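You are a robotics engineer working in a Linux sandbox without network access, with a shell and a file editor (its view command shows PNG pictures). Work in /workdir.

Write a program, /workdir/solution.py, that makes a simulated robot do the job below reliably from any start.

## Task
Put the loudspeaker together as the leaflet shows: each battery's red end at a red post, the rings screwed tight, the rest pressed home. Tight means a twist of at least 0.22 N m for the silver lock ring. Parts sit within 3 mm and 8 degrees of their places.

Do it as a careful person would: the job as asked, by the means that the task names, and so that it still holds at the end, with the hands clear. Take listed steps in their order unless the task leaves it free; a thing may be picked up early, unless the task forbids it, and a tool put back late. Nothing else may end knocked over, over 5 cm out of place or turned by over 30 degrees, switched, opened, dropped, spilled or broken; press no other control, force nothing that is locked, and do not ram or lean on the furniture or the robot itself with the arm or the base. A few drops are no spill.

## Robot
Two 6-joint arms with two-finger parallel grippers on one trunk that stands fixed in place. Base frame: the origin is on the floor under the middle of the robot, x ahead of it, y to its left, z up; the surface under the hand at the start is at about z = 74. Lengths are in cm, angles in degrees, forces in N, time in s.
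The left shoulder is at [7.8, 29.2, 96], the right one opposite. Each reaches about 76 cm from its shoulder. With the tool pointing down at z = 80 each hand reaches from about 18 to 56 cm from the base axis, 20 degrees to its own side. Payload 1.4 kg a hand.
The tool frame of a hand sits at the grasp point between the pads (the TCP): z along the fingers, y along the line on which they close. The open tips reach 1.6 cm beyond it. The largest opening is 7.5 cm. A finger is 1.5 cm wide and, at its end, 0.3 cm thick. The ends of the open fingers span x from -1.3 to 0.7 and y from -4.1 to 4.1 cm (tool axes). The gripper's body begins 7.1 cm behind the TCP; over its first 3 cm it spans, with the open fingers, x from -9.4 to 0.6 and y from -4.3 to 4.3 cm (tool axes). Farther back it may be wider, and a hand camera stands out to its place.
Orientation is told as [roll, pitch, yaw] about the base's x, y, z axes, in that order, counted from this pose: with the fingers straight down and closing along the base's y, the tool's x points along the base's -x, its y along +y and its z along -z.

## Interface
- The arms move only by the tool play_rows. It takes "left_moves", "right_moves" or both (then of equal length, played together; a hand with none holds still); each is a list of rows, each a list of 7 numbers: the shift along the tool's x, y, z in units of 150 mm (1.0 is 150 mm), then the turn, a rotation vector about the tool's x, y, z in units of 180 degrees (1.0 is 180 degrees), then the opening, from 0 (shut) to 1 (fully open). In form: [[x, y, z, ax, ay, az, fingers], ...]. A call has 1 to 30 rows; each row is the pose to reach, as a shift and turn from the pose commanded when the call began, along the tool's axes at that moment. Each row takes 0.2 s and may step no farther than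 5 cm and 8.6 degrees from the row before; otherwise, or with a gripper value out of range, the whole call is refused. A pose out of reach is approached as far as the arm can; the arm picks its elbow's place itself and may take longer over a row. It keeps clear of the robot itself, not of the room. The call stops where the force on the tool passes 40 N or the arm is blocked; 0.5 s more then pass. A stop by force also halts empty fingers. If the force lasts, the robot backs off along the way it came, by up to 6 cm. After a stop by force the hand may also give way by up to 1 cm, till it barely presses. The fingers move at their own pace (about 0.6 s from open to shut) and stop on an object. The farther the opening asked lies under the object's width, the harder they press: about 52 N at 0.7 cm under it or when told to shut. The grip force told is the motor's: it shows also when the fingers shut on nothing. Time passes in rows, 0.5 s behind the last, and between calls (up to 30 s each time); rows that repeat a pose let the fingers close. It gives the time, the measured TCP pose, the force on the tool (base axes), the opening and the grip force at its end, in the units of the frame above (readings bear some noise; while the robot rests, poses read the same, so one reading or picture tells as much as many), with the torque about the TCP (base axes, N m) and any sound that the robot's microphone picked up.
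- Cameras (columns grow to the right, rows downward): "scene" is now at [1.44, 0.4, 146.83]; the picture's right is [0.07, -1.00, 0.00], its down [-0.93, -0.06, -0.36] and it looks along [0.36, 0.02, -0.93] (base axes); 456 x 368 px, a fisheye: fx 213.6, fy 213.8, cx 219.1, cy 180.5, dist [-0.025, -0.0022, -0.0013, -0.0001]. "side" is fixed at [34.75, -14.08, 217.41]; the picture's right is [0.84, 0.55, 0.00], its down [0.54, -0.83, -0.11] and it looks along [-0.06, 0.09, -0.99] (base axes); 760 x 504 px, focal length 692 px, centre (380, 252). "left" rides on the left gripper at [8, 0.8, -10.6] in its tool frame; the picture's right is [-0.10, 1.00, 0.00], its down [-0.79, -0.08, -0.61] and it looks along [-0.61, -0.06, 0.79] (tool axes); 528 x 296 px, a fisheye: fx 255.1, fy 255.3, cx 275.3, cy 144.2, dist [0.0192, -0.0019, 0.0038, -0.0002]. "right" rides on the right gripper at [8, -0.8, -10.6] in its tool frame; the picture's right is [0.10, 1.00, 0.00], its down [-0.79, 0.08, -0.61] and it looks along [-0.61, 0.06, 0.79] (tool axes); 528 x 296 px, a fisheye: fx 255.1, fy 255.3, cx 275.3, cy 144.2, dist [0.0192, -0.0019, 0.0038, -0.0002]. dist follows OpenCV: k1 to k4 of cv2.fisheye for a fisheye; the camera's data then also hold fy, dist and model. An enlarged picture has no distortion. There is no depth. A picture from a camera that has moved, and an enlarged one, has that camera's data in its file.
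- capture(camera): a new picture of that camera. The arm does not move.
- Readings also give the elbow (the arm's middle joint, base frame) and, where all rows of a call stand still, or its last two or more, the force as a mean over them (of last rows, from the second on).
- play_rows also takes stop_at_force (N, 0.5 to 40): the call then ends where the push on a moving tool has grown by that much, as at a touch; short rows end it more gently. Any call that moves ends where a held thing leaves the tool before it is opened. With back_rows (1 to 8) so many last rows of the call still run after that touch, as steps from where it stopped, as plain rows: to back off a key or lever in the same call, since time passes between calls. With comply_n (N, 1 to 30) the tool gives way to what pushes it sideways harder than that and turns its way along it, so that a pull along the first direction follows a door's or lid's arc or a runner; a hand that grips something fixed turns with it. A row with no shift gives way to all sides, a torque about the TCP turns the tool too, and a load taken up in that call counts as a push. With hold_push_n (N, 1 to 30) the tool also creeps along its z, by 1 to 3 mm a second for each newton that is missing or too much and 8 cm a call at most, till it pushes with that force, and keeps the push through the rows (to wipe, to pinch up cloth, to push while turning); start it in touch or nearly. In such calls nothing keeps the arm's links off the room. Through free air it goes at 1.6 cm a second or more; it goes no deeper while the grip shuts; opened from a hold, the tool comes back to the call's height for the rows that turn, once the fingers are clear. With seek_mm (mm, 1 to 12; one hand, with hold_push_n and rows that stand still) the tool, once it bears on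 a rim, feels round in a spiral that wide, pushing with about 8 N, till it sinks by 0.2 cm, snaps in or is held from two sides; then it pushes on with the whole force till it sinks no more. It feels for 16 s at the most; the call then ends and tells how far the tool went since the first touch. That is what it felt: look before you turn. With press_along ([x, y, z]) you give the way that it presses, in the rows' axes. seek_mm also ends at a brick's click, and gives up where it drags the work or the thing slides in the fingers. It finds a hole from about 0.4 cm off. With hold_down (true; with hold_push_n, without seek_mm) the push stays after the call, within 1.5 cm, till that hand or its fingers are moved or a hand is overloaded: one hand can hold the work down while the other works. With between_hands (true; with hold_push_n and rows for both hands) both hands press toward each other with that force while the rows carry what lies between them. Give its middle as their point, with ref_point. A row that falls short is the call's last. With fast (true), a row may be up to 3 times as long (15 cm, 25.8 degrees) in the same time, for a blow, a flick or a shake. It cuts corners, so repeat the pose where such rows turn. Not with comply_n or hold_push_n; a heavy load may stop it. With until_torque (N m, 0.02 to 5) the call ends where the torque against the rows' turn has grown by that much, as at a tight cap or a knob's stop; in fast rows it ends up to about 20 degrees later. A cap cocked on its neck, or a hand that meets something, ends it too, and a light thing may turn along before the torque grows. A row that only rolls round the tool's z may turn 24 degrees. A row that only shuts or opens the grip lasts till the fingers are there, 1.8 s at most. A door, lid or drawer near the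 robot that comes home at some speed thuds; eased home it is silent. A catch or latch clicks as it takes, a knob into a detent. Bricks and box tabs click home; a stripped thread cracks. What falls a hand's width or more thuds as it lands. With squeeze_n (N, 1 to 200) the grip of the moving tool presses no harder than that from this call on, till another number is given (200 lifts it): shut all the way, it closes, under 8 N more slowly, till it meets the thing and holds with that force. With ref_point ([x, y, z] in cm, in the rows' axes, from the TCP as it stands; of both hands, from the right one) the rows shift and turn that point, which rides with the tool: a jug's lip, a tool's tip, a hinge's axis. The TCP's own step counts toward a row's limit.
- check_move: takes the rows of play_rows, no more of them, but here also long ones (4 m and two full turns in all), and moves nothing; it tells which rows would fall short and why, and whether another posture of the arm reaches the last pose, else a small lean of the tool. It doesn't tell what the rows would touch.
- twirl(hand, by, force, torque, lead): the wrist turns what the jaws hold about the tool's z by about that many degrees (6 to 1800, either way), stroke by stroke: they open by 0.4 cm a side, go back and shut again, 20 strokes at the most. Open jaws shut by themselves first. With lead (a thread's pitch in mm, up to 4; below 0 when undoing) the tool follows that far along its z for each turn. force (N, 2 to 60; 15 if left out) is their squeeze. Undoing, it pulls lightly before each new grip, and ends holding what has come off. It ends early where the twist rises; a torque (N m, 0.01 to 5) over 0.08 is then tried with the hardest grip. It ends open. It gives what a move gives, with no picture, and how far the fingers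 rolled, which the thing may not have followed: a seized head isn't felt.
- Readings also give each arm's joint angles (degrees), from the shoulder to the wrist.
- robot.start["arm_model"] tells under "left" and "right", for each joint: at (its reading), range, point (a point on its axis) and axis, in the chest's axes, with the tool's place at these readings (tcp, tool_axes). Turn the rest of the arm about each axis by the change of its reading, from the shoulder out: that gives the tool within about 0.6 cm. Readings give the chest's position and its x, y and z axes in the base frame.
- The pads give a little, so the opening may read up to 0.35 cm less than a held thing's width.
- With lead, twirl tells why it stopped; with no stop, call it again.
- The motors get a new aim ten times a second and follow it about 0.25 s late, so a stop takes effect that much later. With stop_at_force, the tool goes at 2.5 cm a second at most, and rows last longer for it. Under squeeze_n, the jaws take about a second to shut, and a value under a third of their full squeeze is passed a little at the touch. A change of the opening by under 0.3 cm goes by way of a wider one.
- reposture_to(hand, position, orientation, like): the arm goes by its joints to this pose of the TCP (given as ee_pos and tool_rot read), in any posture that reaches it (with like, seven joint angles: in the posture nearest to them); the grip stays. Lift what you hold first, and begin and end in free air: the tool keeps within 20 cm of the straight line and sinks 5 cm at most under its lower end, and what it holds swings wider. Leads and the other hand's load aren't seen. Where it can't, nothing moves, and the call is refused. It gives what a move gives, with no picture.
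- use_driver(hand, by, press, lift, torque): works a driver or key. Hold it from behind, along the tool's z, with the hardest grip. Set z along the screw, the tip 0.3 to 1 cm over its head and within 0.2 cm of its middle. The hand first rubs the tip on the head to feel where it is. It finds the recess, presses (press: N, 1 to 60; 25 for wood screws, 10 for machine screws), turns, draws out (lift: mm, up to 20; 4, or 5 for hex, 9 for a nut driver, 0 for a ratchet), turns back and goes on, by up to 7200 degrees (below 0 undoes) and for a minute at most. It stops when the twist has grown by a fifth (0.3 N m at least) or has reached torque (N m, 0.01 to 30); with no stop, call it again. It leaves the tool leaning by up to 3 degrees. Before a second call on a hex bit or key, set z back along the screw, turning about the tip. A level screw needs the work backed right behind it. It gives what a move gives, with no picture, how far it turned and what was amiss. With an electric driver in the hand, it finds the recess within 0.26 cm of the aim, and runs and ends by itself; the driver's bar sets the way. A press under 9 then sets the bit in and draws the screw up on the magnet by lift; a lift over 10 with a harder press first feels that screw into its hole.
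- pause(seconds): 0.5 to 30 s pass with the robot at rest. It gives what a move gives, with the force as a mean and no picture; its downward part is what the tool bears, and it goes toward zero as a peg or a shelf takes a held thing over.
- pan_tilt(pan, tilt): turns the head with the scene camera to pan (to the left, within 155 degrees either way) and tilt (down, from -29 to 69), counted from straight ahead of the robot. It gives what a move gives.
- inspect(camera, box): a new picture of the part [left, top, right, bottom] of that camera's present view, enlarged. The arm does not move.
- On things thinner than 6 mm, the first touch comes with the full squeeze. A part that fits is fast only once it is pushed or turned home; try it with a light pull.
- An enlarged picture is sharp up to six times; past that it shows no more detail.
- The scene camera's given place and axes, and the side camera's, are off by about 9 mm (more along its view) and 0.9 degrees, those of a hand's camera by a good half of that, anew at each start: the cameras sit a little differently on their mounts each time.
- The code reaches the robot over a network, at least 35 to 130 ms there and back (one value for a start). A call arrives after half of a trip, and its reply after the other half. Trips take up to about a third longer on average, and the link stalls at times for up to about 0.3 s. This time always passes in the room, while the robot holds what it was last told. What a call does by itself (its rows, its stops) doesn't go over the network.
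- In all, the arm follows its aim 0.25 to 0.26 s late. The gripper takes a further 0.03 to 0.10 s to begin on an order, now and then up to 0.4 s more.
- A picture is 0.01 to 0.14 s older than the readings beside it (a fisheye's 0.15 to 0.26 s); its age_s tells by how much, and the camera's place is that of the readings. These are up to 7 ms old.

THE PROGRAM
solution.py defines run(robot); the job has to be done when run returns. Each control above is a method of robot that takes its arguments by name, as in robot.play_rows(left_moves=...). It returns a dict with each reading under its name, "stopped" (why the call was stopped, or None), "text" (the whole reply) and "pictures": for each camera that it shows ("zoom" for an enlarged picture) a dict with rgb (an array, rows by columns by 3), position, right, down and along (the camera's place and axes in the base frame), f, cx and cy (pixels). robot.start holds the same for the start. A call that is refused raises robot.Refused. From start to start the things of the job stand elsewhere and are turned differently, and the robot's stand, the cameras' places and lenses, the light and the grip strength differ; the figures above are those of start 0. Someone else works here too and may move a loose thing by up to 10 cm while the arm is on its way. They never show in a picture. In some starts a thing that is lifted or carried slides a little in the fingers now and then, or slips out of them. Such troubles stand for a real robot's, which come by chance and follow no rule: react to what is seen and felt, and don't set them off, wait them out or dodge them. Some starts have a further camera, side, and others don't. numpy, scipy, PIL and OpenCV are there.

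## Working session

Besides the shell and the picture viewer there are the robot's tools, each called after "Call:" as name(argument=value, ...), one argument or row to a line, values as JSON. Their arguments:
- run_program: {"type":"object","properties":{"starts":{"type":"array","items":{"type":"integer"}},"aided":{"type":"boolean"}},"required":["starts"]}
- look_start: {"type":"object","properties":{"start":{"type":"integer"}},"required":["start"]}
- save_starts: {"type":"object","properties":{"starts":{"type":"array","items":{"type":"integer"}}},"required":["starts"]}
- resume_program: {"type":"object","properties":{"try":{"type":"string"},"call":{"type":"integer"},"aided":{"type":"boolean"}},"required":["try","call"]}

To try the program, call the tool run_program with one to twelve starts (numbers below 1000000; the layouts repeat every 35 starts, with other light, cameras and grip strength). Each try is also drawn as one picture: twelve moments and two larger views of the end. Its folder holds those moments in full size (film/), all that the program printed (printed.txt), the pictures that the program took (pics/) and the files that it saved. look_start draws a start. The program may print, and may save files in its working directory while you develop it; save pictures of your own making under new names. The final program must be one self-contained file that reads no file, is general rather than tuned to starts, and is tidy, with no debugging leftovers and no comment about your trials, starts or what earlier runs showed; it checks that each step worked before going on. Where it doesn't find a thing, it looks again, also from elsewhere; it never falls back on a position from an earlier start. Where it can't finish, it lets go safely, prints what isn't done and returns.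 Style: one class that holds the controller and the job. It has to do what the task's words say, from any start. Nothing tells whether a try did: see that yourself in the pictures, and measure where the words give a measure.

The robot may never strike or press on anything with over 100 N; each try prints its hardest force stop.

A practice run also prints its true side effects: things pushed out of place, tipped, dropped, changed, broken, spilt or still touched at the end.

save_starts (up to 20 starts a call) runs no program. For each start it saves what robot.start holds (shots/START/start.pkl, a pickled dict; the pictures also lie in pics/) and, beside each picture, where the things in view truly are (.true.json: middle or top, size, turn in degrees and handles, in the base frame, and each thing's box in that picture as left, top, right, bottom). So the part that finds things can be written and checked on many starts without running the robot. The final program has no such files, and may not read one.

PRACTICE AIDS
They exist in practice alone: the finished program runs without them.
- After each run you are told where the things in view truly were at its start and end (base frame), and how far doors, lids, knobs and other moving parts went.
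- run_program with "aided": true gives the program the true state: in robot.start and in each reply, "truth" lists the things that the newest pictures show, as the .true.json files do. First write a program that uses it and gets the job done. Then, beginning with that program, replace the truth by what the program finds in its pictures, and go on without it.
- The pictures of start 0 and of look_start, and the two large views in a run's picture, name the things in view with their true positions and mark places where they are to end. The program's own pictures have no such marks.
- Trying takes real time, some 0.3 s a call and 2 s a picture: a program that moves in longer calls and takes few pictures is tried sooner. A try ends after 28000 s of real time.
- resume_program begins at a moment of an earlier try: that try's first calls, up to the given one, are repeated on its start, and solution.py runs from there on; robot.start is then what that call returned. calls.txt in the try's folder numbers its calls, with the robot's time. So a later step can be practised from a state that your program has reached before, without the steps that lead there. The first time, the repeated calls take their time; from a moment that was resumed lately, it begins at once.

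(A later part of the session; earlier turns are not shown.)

```bash
cd /workdir; cat src/55* src/70*
```

```text
    # ------------------------------------------------------------ looking with the head

    def head_view(self, point, radius):
        """An enlarged picture round a point, with the robot's own platform masked."""
        head = self.head
        local = apply(inverse(head.correction @ view_of(head.lens).pose), point)
        box = zoom_box(head.lens, local, radius / length(local), 76)
        view = view_of(self.robot.inspect(camera='scene', box=box)['pictures']['zoom'])
        view.image *= head.gains
        view.pose = head.correction @ view.pose
        mask_convex(view, [PLATFORM], 6)
        return view

    def find_case(self):
        """Finds the case, and corrects the head camera so that the case stands level on the mat."""
        self.note(self.robot.pan_tilt(pan=0, tilt=60))
        lens = self.robot.capture(camera='scene')['pictures']['scene']
        self.head = head = Record(lens=lens, correction=np.eye(4), gains=np.ones(3, np.float32))
        image, seen = plan_view([self.head_view((50, 0, MAT), 36)])
        dark = seen & (image.max(2) < 0.55 * np.median(image.max(2)[seen]))
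        edges_at = edge_source([(shape_of('case'), np.eye(4))])
        for point in peaks(cv2.blur(dark.astype(np.float32), (int(22 / STEP), int(6 / STEP))), 3, 3):
            view, middle = self.head_view(point, 16), shift(point[0], point[1], MAT)
            guesses = [middle @ shift(0, 0, rise) @ turn(Z, yaw) for rise in (0, -2, 2) for yaw in range(-12, 13, 2)]
            spread = covariance((3, 3, 1.5), (0.9, 0.9, 6))
            fit = max((fit_pose(view, edges_at, guess, spread, 0.35, prior=middle) for guess in
                       search_pose(view, edges_at, guesses, (0, 0, 0), 13, 4, 0.15)[:4]), key=lambda fit: fit.merit)
            if fit.support > 0.65:
                pose = shift(*fit.pose[:2, 3], MAT) @ turn(Z, heading(fit.pose[:3, 0]))
                head.correction, head.gains = pose @ inverse(fit.pose), balance(view, fit.pose)
                self.case = new_thing('case', pose)
                self.things = [self.case]
                return
        raise Setback('the case is not found')

    def bench_views(self):
        return [self.head_view(apply(self.case.pose, (-6, y, 0)), 21) for y in (-30, 0, 30)]

    def missing(self, kind):
        return len(PARTS[kind].seats) - sum(thing.kind == kind for thing in self.things)

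    def doubts(self, kind, place):
        """How often in this step a part was sought in vain at a place."""
        return sum(name == kind and length(point - place) < 2 for name, point in self.doubted)

    def on_bench(self, points):
        """Which points lie where a part can be."""
        ahead, aside, up = np.moveaxis(apply(inverse(self.case.pose), points), -1, 0)
        return (self.ground[cells_of(points)] < MAT + 4) & (ahead > TABLE_EDGE) & (np.abs(aside) < 48) & (up < 9)

    def search(self, views, kind, on_case=False):
        """Fits of the parts of a kind that some views show on the bench or on the case."""
        shape, heights = shape_of(kind), self.resting_heights()
        views = [seen_from(view, view.pose) for view in views]
        screens = [thing for thing in self.things if on_case and thing.seated and thing.kind != kind]
        for view in views:
            mask_convex(view, [apply(thing.pose, shape_of(thing.kind).specks) for thing in self.things
                               if not any(thing is screen for screen in screens)], 2)
        if on_case:
            places = apply(self.case.pose, [(0, y, 3.5) for y in np.arange(-10.5, 11, 3.5)])
        else:
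            places = likely_places(views, kind, self.on_bench(PLAN_GRID))
        fits = []
        for rank, place in enumerate(places):
            view = max(views, key=lambda view: inset(view, place))
            if inset(view, place) > 0 and sum(fit.merit > 0.78 for fit in fits) < self.missing(kind):
                fit = recognise(view, kind, place, 2.8 if on_case else 1.0 + 0.4 * shape.radius, heights, screens)
                fit.middle = apply(fit.pose, shape.middle)
                fit.merit -= (0.08 if on_case else 0.015 * max(0, rank - 1)) + 0.6 * max(0.0, 0.45 - fit.share)
                fit.merit = max(fit.merit - 0.17 * self.doubts(kind, fit.middle), 0.61 * (fit.merit > 0.76))
                fit.merit *= self.on_bench(fit.middle)
                fit.level = unevenness(kind, fit.pose, widened(heights, 1.0)) < 0.3
                twins = [other for other in fits if length(other.middle - fit.middle) < 2]
                fits = [other for other in fits if length(other.middle - fit.middle) >= 2]
                fits.append(max([fit, *twins], key=lambda fit: fit.merit))
        return fits

    def adopt(self, kind, fits, least=0.5, doubt=0.0):
        """Adds the best of some fits to the known things."""
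        for fit in sorted(fits, key=lambda fit: -fit.merit)[:self.missing(kind)]:
            if fit.merit > least:
                tilt = 1.5 if fit.level else 8
                self.things.append(new_thing(kind, fit.pose, covariance(doubt + 0.1 + 0.05 * tilt, (tilt, tilt, 4))))

    def search_bench(self, views, kinds=CLEAREST_FIRST, wanted=None):
        """Finds the missing parts on the bench; a wanted kind that is not plainly there also on the case."""
        for kind in kinds:
            if self.missing(kind):
                fits = self.search(views, kind)
                if kind == wanted and sum(fit.merit > 0.72 for fit in fits) < self.missing(kind):
                    fits += self.search([self.head_view(self.case.pose[:3, 3], 15)], kind, on_case=True)
                self.adopt(kind, fits)

    def still_there(self, views, thing):
        view = max(views, key=lambda view: inset(view, middle_of(thing)))
        edges_at = part_edges(thing.kind, thing.pose, [self.case])
        fit = fit_pose(view, edges_at, thing.pose, covariance(0.15, 2), 0.2, shape_of(thing.kind).middle)
        return judged(view, thing.kind, fit).merit > 0.6

    def out_of_sight(self, eye, thing):
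        """Tells whether the assembly hides much of a loose part of which nothing has cast doubt."""
        points = apply(thing.pose, shape_of(thing.kind).specks)
        hidden = barred([other for other in self.things if other.seated], points, unit(eye - points))
        return self.from_case(thing)[0] > 3 and hidden.mean() > 0.35 and not self.doubts(thing.kind, middle_of(thing))

    def survey(self, wanted):
        """Looks anew at where the loose parts lie, and ever harder for a wanted kind."""
        views = self.bench_views()
        kept = [thing for thing in self.things if thing.seated or self.out_of_sight(views[0].pose[:3, 3], thing)]
        self.things = kept + [thing for thing in self.things if all(thing is not other for other in kept)
                              and thing.kind != wanted and self.still_there(views, thing)]
        self.search_bench(views, wanted=wanted)
        if not self.loose(wanted):
            self.things = kept
            self.search_bench(views, (wanted, *CLEAREST_FIRST))
        self.remap()
        if not self.loose(wanted):
            self.search_with_hands(wanted)
        if not self.loose(wanted):
            self.doubted = []

    def search_with_hands(self, kind):
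        """Looks for a part from the arms' side, where the head may not see it."""
        for arm in self.arms:
            self.engage(arm)
            side = SIDES[arm.name]
            for ahead, aside in (-18, 30), (-18, 8), (0, 4), (2, 24):
                point = apply(self.case.pose, (ahead, aside * side, 0))
                bearing, tilt = heading(point - [6, 30 * side, 0]), np.interp(point[0], (25, 60), (25, 40))
                goal = shift(max(point[0] - 3, 30), point[1], MAT + 15) @ tool_attitude(bearing / 2, tilt)
                self.travel(arm, self.raised(arm, goal, 0))
                view = self.hand_view(arm, point, 20)
                view.pose = true_tool(arm) @ arm.mount
                self.adopt(kind, self.search([view], kind, on_case=ahead == 0), 0.58, 0.5)
                if self.loose(kind):
                    self.remap()
                    return

    def forget(self, thing):
        self.things = [other for other in self.things if other is not thing]

    def loose(self, kind):
        return [thing for thing in self.things if thing.kind == kind and not thing.seated]

    def from_case(self, thing):
        return apply(inverse(self.case.pose), middle_of(thing))

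    def battery_seat(self, view, seat):
        """A battery's seat, turned so that its red end points to the bay's red post."""
        middle = apply(seat, shape_of('battery').middle)
        red = colour_maps(view.image, False)[RED]
        post = box_corners((-0.4, 0.4), (-0.15, 0.15), (0.0, 0.5))
        ahead, behind = (sample(red, project(view, middle + way * 3.4 * seat[:3, 2] + filled(post, 0.1))[None]).mean()
                         for way in (1, -1))
        return seat if ahead >= behind else shift(middle) @ turn(Z, 180) @ shift(-middle) @ seat

    def resting_heights(self):
        """The heights of the bench and the assembly, without their narrow ridges."""
        heights = self.ground.copy()
        for thing in self.things:
            if thing.seated:
                points = apply(thing.pose, shape_of(thing.kind).skin)
                np.maximum.at(heights, cells_of(points), points[:, 2])
        return -widened(-heights, 0.25)

    # ------------------------------------------------------------ the job

    def prepare(self):
        """Clears the view, finds the case and the parts, and calibrates the arms."""
        for arm in self.arms:
            self.park(arm)
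        self.find_case()
        case, views = self.case.pose, self.bench_views()
        self.ground = ground_map(case, leaflet_foot(views, case))
        self.steps = [(kind, case @ seat) for kind, spec in PARTS.items() for seat in spec.seats]
        self.steps = [(kind, self.battery_seat(views[1], seat) if kind == 'battery' else seat) for kind, seat in self.steps]
        self.search_bench(views)
        self.remap()
        for arm in self.arms:
            self.calibrate(arm)

    def note_setback(self, setback):
        print(f'Setback: {setback}.')
        for arm in self.arms:
            arm.mishaps += [] if arm.parked else [true_tool(arm)]

    def fetch_early(self):
        """Lays those parts nearer that the growing assembly would shut off."""
        for _ in range(6):
            behind = [thing for thing in self.things if not thing.seated and self.from_case(thing)[0] > 2]
            plans = [self.fetch_plan(thing) for thing in behind if self.shut_off_later(thing)]
            plan = min(plans, key=lambda plan: plan.cost, default=None)
            if not plan or not np.isfinite(plan.cost):
                return
            try:
                if self.pick(plan):
                    self.lay_down(plan.arm)
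            except Setback as setback:
                self.note_setback(setback)
                self.clear_hands()
                self.survey(plan.thing.kind)

    def done(self, kind, seat):
        return any(thing.seated and thing.kind == kind and deviation(kind, thing.pose, seat)[0] < 1 for thing in self.things)

    def lying_in(self, kind, seat):
        """The part, if any, that is in a seat but not yet made fast."""
        return next((thing for thing in self.loose(kind) if nearly_seated(kind, thing.pose, seat)), None)

    def bring(self, kind, seat):
        """Takes a loose part, by stopovers if need be, to its seat and lets it go there."""
        for _ in range(6):
            plan = self.pick(self.choose(kind, seat))
            if plan and plan.final:
                seat = self.insert(plan.arm, seat, plan.place)
                self.release(plan.arm)
                return plan.thing, plan.arm
            if plan and plan.place is None:
                self.lay_down(plan.arm)
            elif plan:
                self.put_down(plan.arm, plan.place)
        raise Setback(f'the {kind} cannot be brought to its place')

    def secure(self, thing, seat, arm=None):
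        """Presses or screws home a part that lies in its seat, and checks that it sits right."""
        kind, spec = thing.kind, PARTS[thing.kind]
        if kind != 'battery':
            seat = min(seat @ spec.spins, key=lambda spun: apart(spun, thing.pose)[1])
        if not arm:
            points = apply(seat, shape_of(kind).points)
            above = np.r_[points[:, :2].mean(0), points[:, 2].max() + 1.5]
            arm = self.hover(thing, seat, press(apply(inverse(seat), above), 4.0)).arm
        aside, high, tilt = self.measure_seated(arm, thing, seat)
        if not thing.snapped and (aside > 0.6 or tilt > 20 or high > max(spec.entry, 0.5)):
            raise Setback(f'the {kind} is not in its place')
        if kind == 'ring' and not thing.snapped:
            aside, high, tilt = self.measure_seated(self.screw_tight(thing, seat), thing, seat)
        for count, spot in enumerate(list(spec.presses) * 2):
            if not thing.snapped and (count < len(spec.presses) or high > 0.12):
                aside, high, tilt = self.measure_seated(self.press_home(thing, seat, spot), thing, seat)
        if not thing.snapped and (aside > 0.28 or tilt > 6 or high > 0.25):
            raise Setback(f'the {kind} does not sit right')
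        thing.pose, thing.seated = seat, True
        self.remap()

    def let_go(self, arm):
        """Frees a hand after a setback.  A part that is in its seat stays there; another is laid down."""
        thing = arm.held
        self.ease(arm)
        if thing and arm.width < max(thing.width - 0.9, 0.15):
            self.forget(thing)
            arm.held = thing = None
        if thing:
            pose = true_tool(arm) @ thing.grip
            offs = [deviation(kind, pose, seat) for kind, seat in self.steps if kind == thing.kind]
            if any(aside < 0.4 and high < PARTS[thing.kind].snug for aside, high, _ in offs):
                return self.release(arm)
        elif not arm.parked:
            self.set_jaws(arm, min(arm.width + 0.5, 7.5))
        if not arm.parked:
            self.withdraw(arm, 3.0)
        if thing:
            self.lay_down(arm)

    def clear_hands(self):
        """Empties and parks both arms, trying again if that is itself interrupted."""
        for arm in sorted(self.arms, key=lambda arm: arm.parked) * 3:
            try:
                if arm.held or not arm.parked:
                    self.let_go(arm)
                    self.park(arm)
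            except Setback as setback:
                print(f'While clearing the {arm.name} hand: {setback}.')

    def fit_part(self, kind, seat):
        """One step of the leaflet.  After each setback it looks anew and tries again."""
        tries_in_seat, self.doubted, self.twists = 0, [], []
        for arm in self.arms:
            arm.mishaps = []
        for attempt in range(14):
            if self.clock > PATIENCE:
                break
            try:
                if attempt or not self.loose(kind):
                    self.clear_hands()
                    if not self.lying_in(kind, seat):
                        self.survey(kind)
                thing, arm = self.lying_in(kind, seat), None
                tries_in_seat += bool(thing)
                if not thing or (tries_in_seat % 2 == 0 and kind != 'ring'):
                    thing, arm = self.bring(kind, seat)
                return self.secure(thing, seat, arm)
            except Setback as setback:
                self.note_setback(setback)
        raise Setback(f'giving up on the {kind}')

    def inspect_speaker(self):
        """Checks with the head camera that all outer parts still sit in place.  Tells whether they do."""
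        self.clear_hands()
        view, sound = self.head_view(self.case.pose[:3, 3], 14), True
        for thing in [thing for thing in self.things if thing.kind not in ('case', 'battery', 'board', 'woofer')]:
            edges_at = part_edges(thing.kind, thing.pose, [other for other in self.things if other is not thing])
            fit = fit_pose(view, edges_at, thing.pose, covariance(0.15, 2), 0.2, shape_of(thing.kind).middle)
            if fit.support < 0.35 and thing.kind not in ('baffle', 'ring'):
                self.forget(thing)
                sound = False
        return sound

    def assemble(self):
        try:
            self.prepare()
            self.fetch_early()
            for _ in range(3):
                for kind, seat in self.steps:
                    if not self.done(kind, seat):
                        self.fit_part(kind, seat)
                if self.inspect_speaker():
                    break
        except Setback as setback:
            print(f'Stopping: {setback}.')
        self.clear_hands()
        undone = [kind for kind, seat in self.steps if not self.done(kind, seat)] if self.steps else list(PARTS)
        print(f'Not done: {", ".join(undone)}.' if undone else 'The loudspeaker is assembled.')


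def run(robot):
    Assembler(robot).assemble()
```

```bash
cd /workdir; cat src/60*
```

```text
    # ------------------------------------------------------------ choosing grasps

    def stances(self, arm, kind, pose, grasps, spare, lifts=(0,), every=1):
        """For each grasp of a part at a pose: the least cost, and the spun and lifted pose that has it."""
        spins = PARTS[kind].spins[::every if len(PARTS[kind].spins) > 2 else 1]
        poses = np.array([shift(0, 0, lift) @ pose @ spin for lift in lifts for spin in spins])
        costs = np.full((len(grasps.tools), len(poses)), np.inf)
        downward = grasps.tools[:, :3, 2] @ poses[:, 2, :3].T < -0.5
        level = np.abs(grasps.tools[:, :3, 1] @ poses[:, 2, :3].T) < 0.6
        for width in np.unique(grasps.widths):
            rows, columns = np.nonzero(downward & level & (grasps.widths == width)[:, None])
            if len(rows):
                costs[rows, columns] = stance_cost(arm, self.maps, poses[columns] @ grasps.tools[rows], width, spare)
        costs += np.repeat(np.array(lifts) * 2 + (np.array(lifts) > 0), len(spins))
        return costs.min(1), poses[costs.argmin(1)]

    def seat_ways(self, arm, kind, seat, grasps):
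        """For each grasp: what it costs to put the part in its seat, and the pose at which it is let go."""
        lifts = np.unique(np.linspace(0, PARTS[kind].let_go, 4))
        costs, poses = self.stances(arm, kind, seat, grasps, 0.4, lifts)
        crosswise = ((poses @ grasps.tools)[:, :3, 1] @ self.case.pose[:3, 0]) ** 2
        costs = 1.5 * costs + crosswise * shape_of(kind).radius / 2
        return Record(grasps=grasps, costs=costs, poses=poses, final=np.ones(len(costs), bool))

    def stopovers(self, kind):
        """Poses in which a part can be laid down on free, flat spots of the bench."""
        shape = shape_of(kind)
        top, bottom = widened(self.maps[0], min(shape.radius, 4) + 2), -widened(-self.ground, min(shape.radius, 4) + 0.5)
        spots = PLAN_GRID[::4, ::4].reshape(-1, 3)
        spots = spots[((top - bottom)[cells_of(spots)] < 0.2) & (apply(inverse(self.case.pose), spots)[:, 0] > TABLE_EDGE + 7)]
        spots = np.unique([spots[np.linalg.norm(spots[:, :2] - aim, axis=1).argmin()] for aim in HANDY_SPOTS], axis=0)
        poses = []
        for pose in resting_poses(kind, 30):
            foot = apply(pose, shape.points)[:, 2].min()
            if foot > -2.85:
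                poses += [shift(x, y, self.ground[cells_of(np.array([x, y]))] - foot) @ pose for x, y, _ in spots]
        footprints = [cells_of(apply(pose, shape.specks)) for pose in poses]
        return np.array([pose for pose, cells in zip(poses, footprints)
                         if self.maps[4][cells].max() - self.ground[cells].min() < MARGINS[4] + 0.2])

    def stopover_ways(self, arm, thing, stopovers, grasps):
        """For each stopover and grasp: the cost of picking up, and the cost and pose of putting down.

        A part may be put down tilted about the jaws' axis, and then drops onto its base or its side:
        by a little, or by more if it is flat or lay on its head.
        """
        flat = thing.kind in FLAT_KINDS
        angles = np.array((0, -13, 13, -26, 26, -39, 39)[:7 if thing.pose[2, 2] < -0.6 else 5 if flat else 3])
        swings = np.array([shift(FINGERTIP) @ turn(Y, degrees) @ shift(-FINGERTIP) for degrees in angles])
        rises = flat * 0.75 * shape_of(thing.kind).high[0] * np.abs(np.sin(np.radians(angles)))
        found = [[self.stances(arm, thing.kind, pose, Record(tools=grasps.tools @ swung, widths=grasps.widths), 0.8, [rise], 2)
                  for pose in stopovers] for swung, rise in zip(swings, rises)]
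        costs, poses = (np.array([[item[k] for item in row] for row in found]) for k in (0, 1))
        poses = poses @ (grasps.tools @ swings[:, None] @ np.linalg.inv(grasps.tools))[:, None]
        uprightness, at_rest = poses[..., 2, 2], stopovers[:, None, 2, 2]
        topples = np.where(at_rest > 0.9, flat & (uprightness > 0.85), (uprightness < at_rest - 0.2) & (uprightness > -0.44))
        steep, odd = np.abs(angles)[:, None, None], np.array([[oddness(thing.kind, pose)] for pose in stopovers])
        putting = np.where((steep < 20) | topples, costs + 3 * np.sqrt(steep / 13) + 60 * odd, np.inf)
        best = putting.argmin(0)
        return costs[0], putting.min(0), np.take_along_axis(poses, best[None, ..., None, None], 0)[0]

    def add_detours(self, thing, ways):
        """Lowers the costs in each arm's ways to a seat by laying the part down and gripping it anew."""
        grasps, stopovers = grasps_of(thing.kind), self.stopovers(thing.kind)
        stopovers = stopovers[stopovers[:, 2, 2] > -0.9]
        tables = [self.stopover_ways(arm, thing, stopovers, grasps) for arm in self.arms]
        for _ in range(3):
            onward = np.min([(picking + grasps.costs + way.costs).min(1) for (picking, _, _), way in zip(tables, ways)], 0)
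            for (_, putting, poses), way in zip(tables, ways):
                costs = putting + onward[:, None] + DETOUR
                better = np.flatnonzero(costs.min(0) < way.costs)
                way.costs[better], way.final[better] = costs.min(0)[better], False
                way.poses[better] = poses[costs.argmin(0)[better], better]

    def grasp_plan(self, arm, thing, way):
        """The cheapest grasp with which an arm can pick a part up and take it on its way."""
        grasps, able = way.grasps, np.flatnonzero(np.isfinite(way.costs))
        if not len(able):
            return Record(cost=np.inf)
        picking, picks = self.stances(arm, thing.kind, thing.pose, Record(tools=grasps.tools[able], widths=grasps.widths[able]), 1.2)
        total = picking + (grasps.costs + way.costs)[able]
        best = able[total.argmin()]
        return Record(cost=total.min(), arm=arm, thing=thing, way=way, grasp=grasps.tools[best], width=grasps.widths[best],
                      spin=inverse(thing.pose) @ picks[total.argmin()], place=way.poses[best], final=way.final[best])

    def best_plan(self, thing, ways):
        return min((self.grasp_plan(arm, thing, way) for arm, way in zip(self.arms, ways)), key=lambda plan: plan.cost)

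    def fetch_plan(self, thing):
        """The easiest way to get hold of a part at all, in order to lay it down nearer."""
        self.remap(without=thing)
        stopovers, square, rough = self.stopovers(thing.kind), [], []
        stopovers = stopovers[[oddness(thing.kind, pose) == 0 for pose in stopovers]]
        for arm in self.arms:
            grasps = grasps_of(thing.kind)
            righting = self.stopover_ways(arm, thing, stopovers, grasps)[1].min(0, initial=14)
            square.append(open_way(grasps, righting / 2))
            grasps = rough_grasps(arm, thing)
            rough.append(open_way(grasps, np.full(len(grasps.tools), 7.0)))
        return min(self.best_plan(thing, square), self.best_plan(thing, rough), key=lambda plan: plan.cost)

    def neighbours(self, thing):
        """The loose parts that lie close enough to a part to be in the fingers' way, the nearest first."""
        def gap(other):
            return length(middle_of(other) - middle_of(thing)) - shape_of(other.kind).radius - shape_of(thing.kind).radius
        return sorted((other for other in self.things if not other.seated and other is not thing and gap(other) < 2.5), key=gap)

    def choose(self, kind, seat):
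        """The best plan for bringing a loose part of a kind to a seat, or else for clearing the way to one.

        A part that lies on the case goes first.
        """
        grasps, plans = grasps_of(kind), []
        if not self.loose(kind):
            raise Setback(f'no {kind} is in sight')
        others = [other for name, other in self.steps if name == kind and other is not seat and not self.done(kind, other)]
        on_case = [thing for thing in self.loose(kind) if np.all(np.abs(self.from_case(thing)[:2]) < [3, 12.5])]
        for thing in on_case or self.loose(kind):
            self.remap(without=thing)
            ways = [self.seat_ways(arm, kind, seat, grasps) for arm in self.arms]
            plan = self.best_plan(thing, ways)
            elsewhere = [self.best_plan(thing, [self.seat_ways(arm, kind, other, grasps) for arm in self.arms]).cost
                         for other in others]
            plan.thing, plan.ways, plan.regret = thing, ways, min(plan.cost, 35) - min([*elsewhere, 35])
            plans.append(plan)
        for plan in sorted(plans, key=lambda plan: plan.regret):
            if plan.cost > 2 * DETOUR:
                fetch = self.fetch_plan(plan.thing)
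                if not np.isfinite(fetch.cost):
                    continue
                if not fetch.way.grasps.rough and plan.cost > fetch.cost + DETOUR + 4:
                    self.add_detours(plan.thing, plan.ways)
                    plan = self.best_plan(plan.thing, plan.ways)
                return plan if plan.cost < fetch.cost + 6 * DETOUR else fetch
            return plan
        for neighbour in [other for plan in plans for other in self.neighbours(plan.thing)]:
            fetch = self.fetch_plan(neighbour)
            if np.isfinite(fetch.cost):
                return fetch
        self.doubted += [(kind, middle_of(thing)) for thing in self.loose(kind)]
        raise Setback(f'the {kind} cannot be gripped as it lies')

    def shut_off_later(self, thing):
        """Tells whether a part will be much harder to reach once the steps before its own are done."""
        last = max(index for index, (kind, _) in enumerate(self.steps) if kind == thing.kind)
        built = [new_thing(kind, seat) for kind, seat in self.steps[:last]]
        gone = {kind for kind, _ in self.steps[:last]} - {thing.kind}
        others, costs = [other for other in self.things if other is not thing], []
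        for things in others, built + [other for other in others if other.kind not in gone]:
            self.maps = relief(self.ground, things)
            costs.append(min(self.stances(arm, thing.kind, thing.pose, grasps_of(thing.kind), 1.2)[0].min() for arm in self.arms))
        self.remap()
        return costs[1] >= costs[0] + 3.5

    def present_grasp(self, arm):
        return Record(tools=inverse(arm.held.grip)[None], widths=np.array([arm.held.width]))

    # ------------------------------------------------------------ picking up and putting down

    def pick(self, plan):
        """Picks a part up.  Gives the plan as it was revised at close sight, or None if the part needs another."""
        arm, thing = plan.arm, plan.thing
        self.remap()
        self.engage(arm)
        arm.opening = min(plan.width + 2.0, 7.5)
        self.travel(arm, self.raised(arm, thing.pose @ plan.spin @ plan.grasp, 5.0))
        self.fix_on_thing(arm, thing, anew=True)
        self.remap(without=thing)
        expected, plan = plan.cost, self.grasp_plan(arm, thing, plan.way)
        if plan.cost > expected + DETOUR:
            return None
        self.remap()
        tool = thing.pose @ plan.spin @ plan.grasp
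        arm.opening = min(plan.width + 1.2, 7.5)
        self.travel(arm, self.raised(arm, shift(2.4 * way_out(tool)) @ tool, 0))
        self.fix_on_thing(arm, thing)
        tool = thing.pose @ plan.spin @ plan.grasp
        self.settle(arm, self.raised(arm, shift(2.0 * way_out(tool)) @ tool, 0), 0.28, 0.6, 4.0, tries=2)
        self.settle(arm, tool, 0.12, 0.09, 2.0)
        grip = inverse(true_tool(arm)) @ thing.pose @ plan.spin
        self.set_jaws(arm, plan.width + 0.4, plan.width + 0.4, plan.width, 0.0, 0.0, 0.0, squeeze_n=200)
        rough = plan.way.grasps.rough
        if not max(plan.width - 0.6 - 2.5 * rough, 0.15) < arm.width < plan.width + 0.3 + 0.3 * rough:
            self.set_jaws(arm, min(plan.width + 1.2, 7.5))
            raise Setback(f'the grip on the {thing.kind} missed')
        arm.held, thing.width, thing.snapped = thing, arm.width + 0.15 if rough else plan.width, False
        thing.grip = squared(thing.kind, grip) if rough else shift(0, -(grip @ plan.grasp)[1, 3], 0) @ grip
        self.remap()
        self.withdraw(arm, 2.5)
        self.fix_in_hand(arm)
        return plan

    def release(self, arm):
        thing = arm.held
        thing.pose, thing.grip, thing.spread = true_tool(arm) @ thing.grip, None, covariance(0.25, 5)
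        arm.held = None
        self.set_jaws(arm, min(thing.width + 0.5, 7.5))
        self.withdraw(arm, 2.5)

    def put_down(self, arm, pose):
        """Sets the held part down on the bench and sees how it has come to rest."""
        thing = arm.held
        pose = grounded(thing.kind, pose, self.ground)
        tool, points = pose @ inverse(thing.grip), apply(pose, shape_of(thing.kind).points)
        foot = apply(inverse(tool), points[points[:, 2] < points[:, 2].min() + 0.1].mean(0))
        self.sounds = ''
        self.travel(arm, self.raised(arm, tool, 1.5))
        self.settle(arm, shift(0, 0, 1.2) @ tool, 0.3, 0.4, 2.5, foot)
        self.sink(arm, tool, foot, 2.0)
        self.ease(arm)
        self.release(arm)
        thing.pose = grounded(thing.kind, shift(middle_of(thing)) @ nearest_rest(thing.kind, pose), self.ground)
        thing.spread = covariance((0.5, 0.5, 0.1), (3, 3, 8))
        self.withdraw(arm, 2.0)
        self.fix_on_thing(arm, thing, anew=True)

    def lay_down(self, arm):
        """Puts the held part on a handy spot, the right way up if the arm can."""
        thing, shape = arm.held, shape_of(arm.held.kind)
        self.remap()
        stopovers = self.stopovers(thing.kind)
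        _, costs, poses = self.stopover_ways(arm, thing, stopovers, self.present_grasp(arm))
        costs = costs[:, 0] + 100 * np.array([oddness(thing.kind, pose) for pose in stopovers])
        if np.isfinite(costs.min()):
            return self.put_down(arm, poses[costs.argmin(), 0])
        # No rest suits the grip: the part goes down as it hangs from a hand in an easy posture.
        spots = np.unique(np.array([apply(pose, shape.middle) for pose in stopovers]).round(1), axis=0)
        tools = np.vstack([shift(spot + Z) @ ATTITUDES[::7] @ shift(-apply(thing.grip, shape.middle)) for spot in spots])
        self.put_down(arm, tools[stance_cost(arm, self.maps, tools, thing.width, 0.8).argmin()] @ thing.grip)

    # ------------------------------------------------------------ putting in

    def sink(self, arm, goal, point, limit, floor=-np.inf, rim=np.inf, snug=np.inf):
        """Lets the tool down its line in `goal`, pushing harder, up to a limit, whenever it stalls.

        It ends at a snap, at the height `floor`, or early at a stall over the height `rim`.  Stalled
        over `snug`, it wiggles.  Gives the height reached.
        """
        height, force = (apply(true_tool(arm), point) - apply(goal, point))[2], 0.0
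        with suppress(Stopped):
            for _ in range(24):
                if self.snap_heard() or force > limit or height < floor + 0.08:
                    break
                before, height = height, self.bear(arm, goal, point, force, min(0.4, max(height - floor, 0.1)))
                if before - height < 0.1 and not self.snap_heard():
                    if force >= 2 and height > snug:
                        before, height = height, self.bear(arm, goal, point, force - 1, 0.1, wiggles(1 + force / 3))
                    if force >= 2 and height > rim:
                        break
                    if before - height < 0.15:
                        force += 2 + force // 4
        return height

    def observe(self, arm, seat):
        """Measures the kit and checks the grip in one picture."""
        thing, shape = arm.held, shape_of(arm.held.kind)
        target = apply(seat, shape.middle)
        view = self.hand_view(arm, (target + apply(true_tool(arm) @ thing.grip, shape.middle)) / 2, 12.0)
        fit = self.fit_in_hand(arm, view, False)
        slide, degrees = apart(thing.grip @ shift(shape.middle), fit.pose @ shift(shape.middle))
        if fit.support < 0.5 or slide > 0.12 or degrees * shape.radius > 8:
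            self.fix_in_hand(arm)
        self.locate_hand(arm, view, target)

    def insert(self, arm, seat, place):
        """Sets the held part in its seat, or as far in as the fingers can follow it."""
        thing, spec, shape = arm.held, PARTS[arm.held.kind], shape_of(arm.held.kind)
        way = self.seat_ways(arm, thing.kind, seat, self.present_grasp(arm))
        place = way.poses[0] if np.isfinite(way.costs[0]) else place
        lift = max((apply(place, shape.middle) - apply(seat, shape.middle))[2].round(2), 0)
        seat, aside = shift(0, 0, -lift) @ place, np.zeros(3)
        target = apply(seat, shape.middle) * [1, 1, 0] + apply(seat, shape.points)[:, 2].min() * Z
        foot = apply(inverse(seat), target)

        def tool_at(height):
            return shift(aside + height * Z) @ seat @ inverse(thing.grip)

        def offset():
            return apply(true_tool(arm) @ thing.grip, foot) - target

        self.sounds = ''
        self.travel(arm, self.raised(arm, tool_at(spec.entry), 1.4))
        self.observe(arm, seat)
        for ahead, across in NUDGES:
            sight = unit(target - (true_tool(arm) @ arm.mount)[:3, 3])
            aside += ahead * unit(sight * [1, 1, 0]) + across * unit(np.cross(Z, sight))
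            for _ in range(3):
                degrees = min(2.0, 9 / shape.radius), min(2.0, 9 / shape.radius), spec.twist
                self.settle(arm, swung_up(arm, tool_at(spec.entry), 0.8), 0.04, 0.4, degrees, apply(thing.grip, foot))
                before = offset()
                self.observe(arm, seat)
                if length((offset() - before) * [1, 1, 0.3]) < 0.07:
                    break
            self.lower(arm, offset()[2] - aside[2] - spec.entry + min(0.45, spec.entry - lift))
            height = self.sink(arm, tool_at(0), apply(thing.grip, foot), spec.push, lift or -np.inf,
                               max(spec.mouth - 0.25, 0.5), spec.snug)
            self.ease(arm)
            thing.snapped = self.snap_heard()
            if thing.snapped:
                return seat
            self.observe(arm, seat)
            if min(offset()[2], height + 0.15) < max(spec.snug, lift + 0.15):
                return seat
            # The height at which the part stalled is known, so it tells the pictures' error along their sight.
            error = min(offset()[2] - spec.entry, offset()[2] - spec.mouth, key=abs)
            aside = sight * sight[2] / (sight[2] ** 2 + 0.45) * error * (abs(error) < 0.3)
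            self.follow(arm, self.line(arm, tool_at(spec.entry + 1.2), 3.0))
            self.renew_command(arm)
        raise Setback(f'the {thing.kind} does not go in')

    def measure_seated(self, arm, thing, seat):
        """Looks at a part that should be in its seat.  Gives how far it is aside, too high and tilted."""
        shape, point = shape_of(thing.kind), middle_of(thing)
        view = self.hand_view(arm, point, 12.0)
        self.locate_hand(arm, view, point)
        view = self.hand_view(arm, point, shape.radius + 1.0) if shape.radius < 5 else view
        view.pose = true_tool(arm) @ arm.mount
        edges_at = part_edges(thing.kind, seat, [other for other in self.things if other.seated])
        starts = [thing.pose] + [shift(0, 0, height) @ seat for height in (0, 0.35, 0.7)]
        fit = best_fit(view, edges_at, starts, covariance((0.1, 0.1, 0.3), 3), 0.15, shape.middle, seat, 0.7)
        if fit.support < 0.45 and not thing.snapped:
            self.forget(thing)
            raise Setback(f'the {thing.kind} is not in its place')
        thing.pose = fit.pose
        return deviation(thing.kind, fit.pose, seat)

    # ------------------------------------------------------------ pressing home

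    def press_plan(self, arm, pose, spot):
        """The easiest pose in which the fingertips of an arm rest on a spot of a part."""
        tools = ATTITUDES.copy()
        if spot.closing is not None:
            tools = tools[np.abs(tools[:, :3, 1] @ pose[:3, :3] @ spot.closing) > 0.96]
        tools[:, :3, 3] = apply(pose, spot.point) - tools[:, :3, :3] @ FINGERTIP
        costs = stance_cost(arm, self.maps, tools, spot.opening, 0) + np.abs(tools[:, 2, 1]) * 10 * min(spot.opening, 1)
        return Record(cost=costs.min() + 2 * arm.parked, arm=arm, tool=tools[costs.argmin()])

    def hover(self, thing, seat, spot):
        """Brings the handier arm's fingertips over a spot of a part in its seat.  Gives the plan for pressing there."""
        self.remap(without=thing)
        plan = min((self.press_plan(arm, seat, spot) for arm in self.arms), key=lambda plan: plan.cost)
        self.remap()
        if not np.isfinite(plan.cost):
            raise Setback(f'the {thing.kind} cannot be reached in its place')
        plan.proud = max(deviation(thing.kind, thing.pose, seat)[1], 0)
        self.engage(plan.arm)
        plan.arm.opening = spot.opening
        self.travel(plan.arm, self.raised(plan.arm, plan.tool, plan.proud + 1.5))
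        return plan

    def press_home(self, thing, seat, spot):
        """Pushes a part down with the fingertips till it snaps in.  Gives the arm that did it."""
        self.sounds = ''
        plan, point = self.hover(thing, seat, spot), apply(seat, spot.point)
        arm = plan.arm
        self.locate_hand(arm, self.hand_view(arm, point, 12), point)
        self.settle(arm, swung_up(arm, shift(0, 0, plan.proud) @ plan.tool, 0.7), 0.08, 0.35, 3, FINGERTIP)
        self.lower(arm, 1.1)
        self.sink(arm, plan.tool, FINGERTIP, 14, -0.7)
        self.ease(arm)
        thing.snapped |= self.snap_heard()
        self.withdraw(arm, 2.5)
        return arm

    # ------------------------------------------------------------ screwing

    def screw_plan(self, arm, seat):
        """The run of tool poses, clockwise round a ring, with which an arm turns it farthest."""
        grasps, best = grasps_of('ring'), Record(cost=np.inf)
        poses = shift(seat[:3, 3]) @ np.array([turn(Z, degrees) for degrees in range(176, -180, -SCREW_STEP)])
        for grasp, cost in zip(grasps.tools, grasps.costs):
            if grasp[2, 2] < -0.55 and grasp[2, 0] < 0.05 and apply(grasp, FINGERTIP)[2] > 0.3:
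                costs = stance_cost(arm, self.maps, poses @ grasp, 5.6, 1.6)
                for count in range(4, 19):
                    runs = np.convolve(np.minimum(costs, 1e6), np.ones(count) / count, 'valid') + cost + 30 / count
                    if runs.min() + arm.parked < min(best.cost, 1e3):
                        tools = shift(0, 0, 0.2) @ poses[runs.argmin():][:count] @ grasp
                        best = Record(cost=runs.min() + arm.parked, arm=arm, tools=tools)
        return best

    def grip_ring(self, arm, tool, squeeze):
        self.settle(arm, tool, 0.3, 0.25, 3, tries=1)
        self.set_jaws(arm, 0.0, 0.0, 0.0, 0.0, squeeze_n=squeeze)
        if not 5.0 < arm.width < 5.9:
            raise Setback('the grip on the ring missed')

    def turn_ring(self, arm, tools):
        """Takes the gripping hand through poses.  Gives the twist (N m) that the wrist bears at the end."""
        self.follow(arm, tools, rest=2, free=False)
        lag = solve_joints(arm.name, arm.command) - arm.joints - lead_of(arm, arm.joints, arm.way)
        return lag[5] * STIFFNESS[5] / tools[-1][2, 2]

    def leave_ring(self, arm):
        self.ease(arm)
        self.set_jaws(arm, 7.2, 7.2)

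    def run_down(self, arm, tools):
        """A long stroke with a light grip, which slips before the thread is in danger.  Gives its twist."""
        twist_at_end = TIGHT
        self.grip_ring(arm, tools[0], 13)
        with suppress(Stopped):
            twist_at_end = self.turn_ring(arm, shift(0, 0, -0.15) @ tools[1:])
        self.leave_ring(arm)
        self.follow(arm, tools[::-1], rest=1)
        return twist_at_end

    def tighten(self, arm, tool, centre, wanted):
        """A short stroke in small steps with a hard grip.  Tells whether the wanted twist was reached."""
        self.grip_ring(arm, tool, 45)
        start, degrees, borne = true_tool(arm), 0.0, 0.0
        while borne < wanted and degrees < 3 * SCREW_STEP:
            degrees += np.clip((wanted - borne) / 0.06, 1.5, 4)
            borne = self.turn_ring(arm, [motion_about(centre, np.radians([0, 0, 0, 0, 0, -degrees])) @ start])
        self.leave_ring(arm)
        return borne >= wanted

    def screw_tight(self, ring, seat):
        """Runs a ring down its thread and tightens it.  Gives the arm that did it."""
        self.remap(without=ring)
        plan = min((self.screw_plan(arm, seat) for arm in self.arms), key=lambda plan: plan.cost)
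        self.remap()
        if not np.isfinite(plan.cost):
            raise Setback('the ring cannot be turned')
        arm, centre, stroke = plan.arm, seat[:3, 3], SCREW_STEP * (len(plan.tools) - 1)
        self.engage(arm)
        arm.opening = 7.2
        for tool in plan.tools[-1], plan.tools[0]:
            self.travel(arm, self.raised(arm, tool, 2.2))
            self.locate_hand(arm, self.hand_view(arm, centre, 12), centre)
        for _ in range(3 + 2 * THREAD // stroke):
            self.twists.append(self.run_down(arm, plan.tools))
            free, turned = np.clip(np.median(self.twists[:4]), 0.08, 0.2), stroke * len(self.twists)
            if turned > THREAD + 40 or (turned > THREAD / 2 and self.twists[-1] > free + 0.15):
                if self.tighten(arm, plan.tools[0], centre, free + TIGHT):
                    ring.snapped = True
                    self.withdraw(arm, 2.5)
                    return arm
        raise Setback('the ring does not get tight')
```

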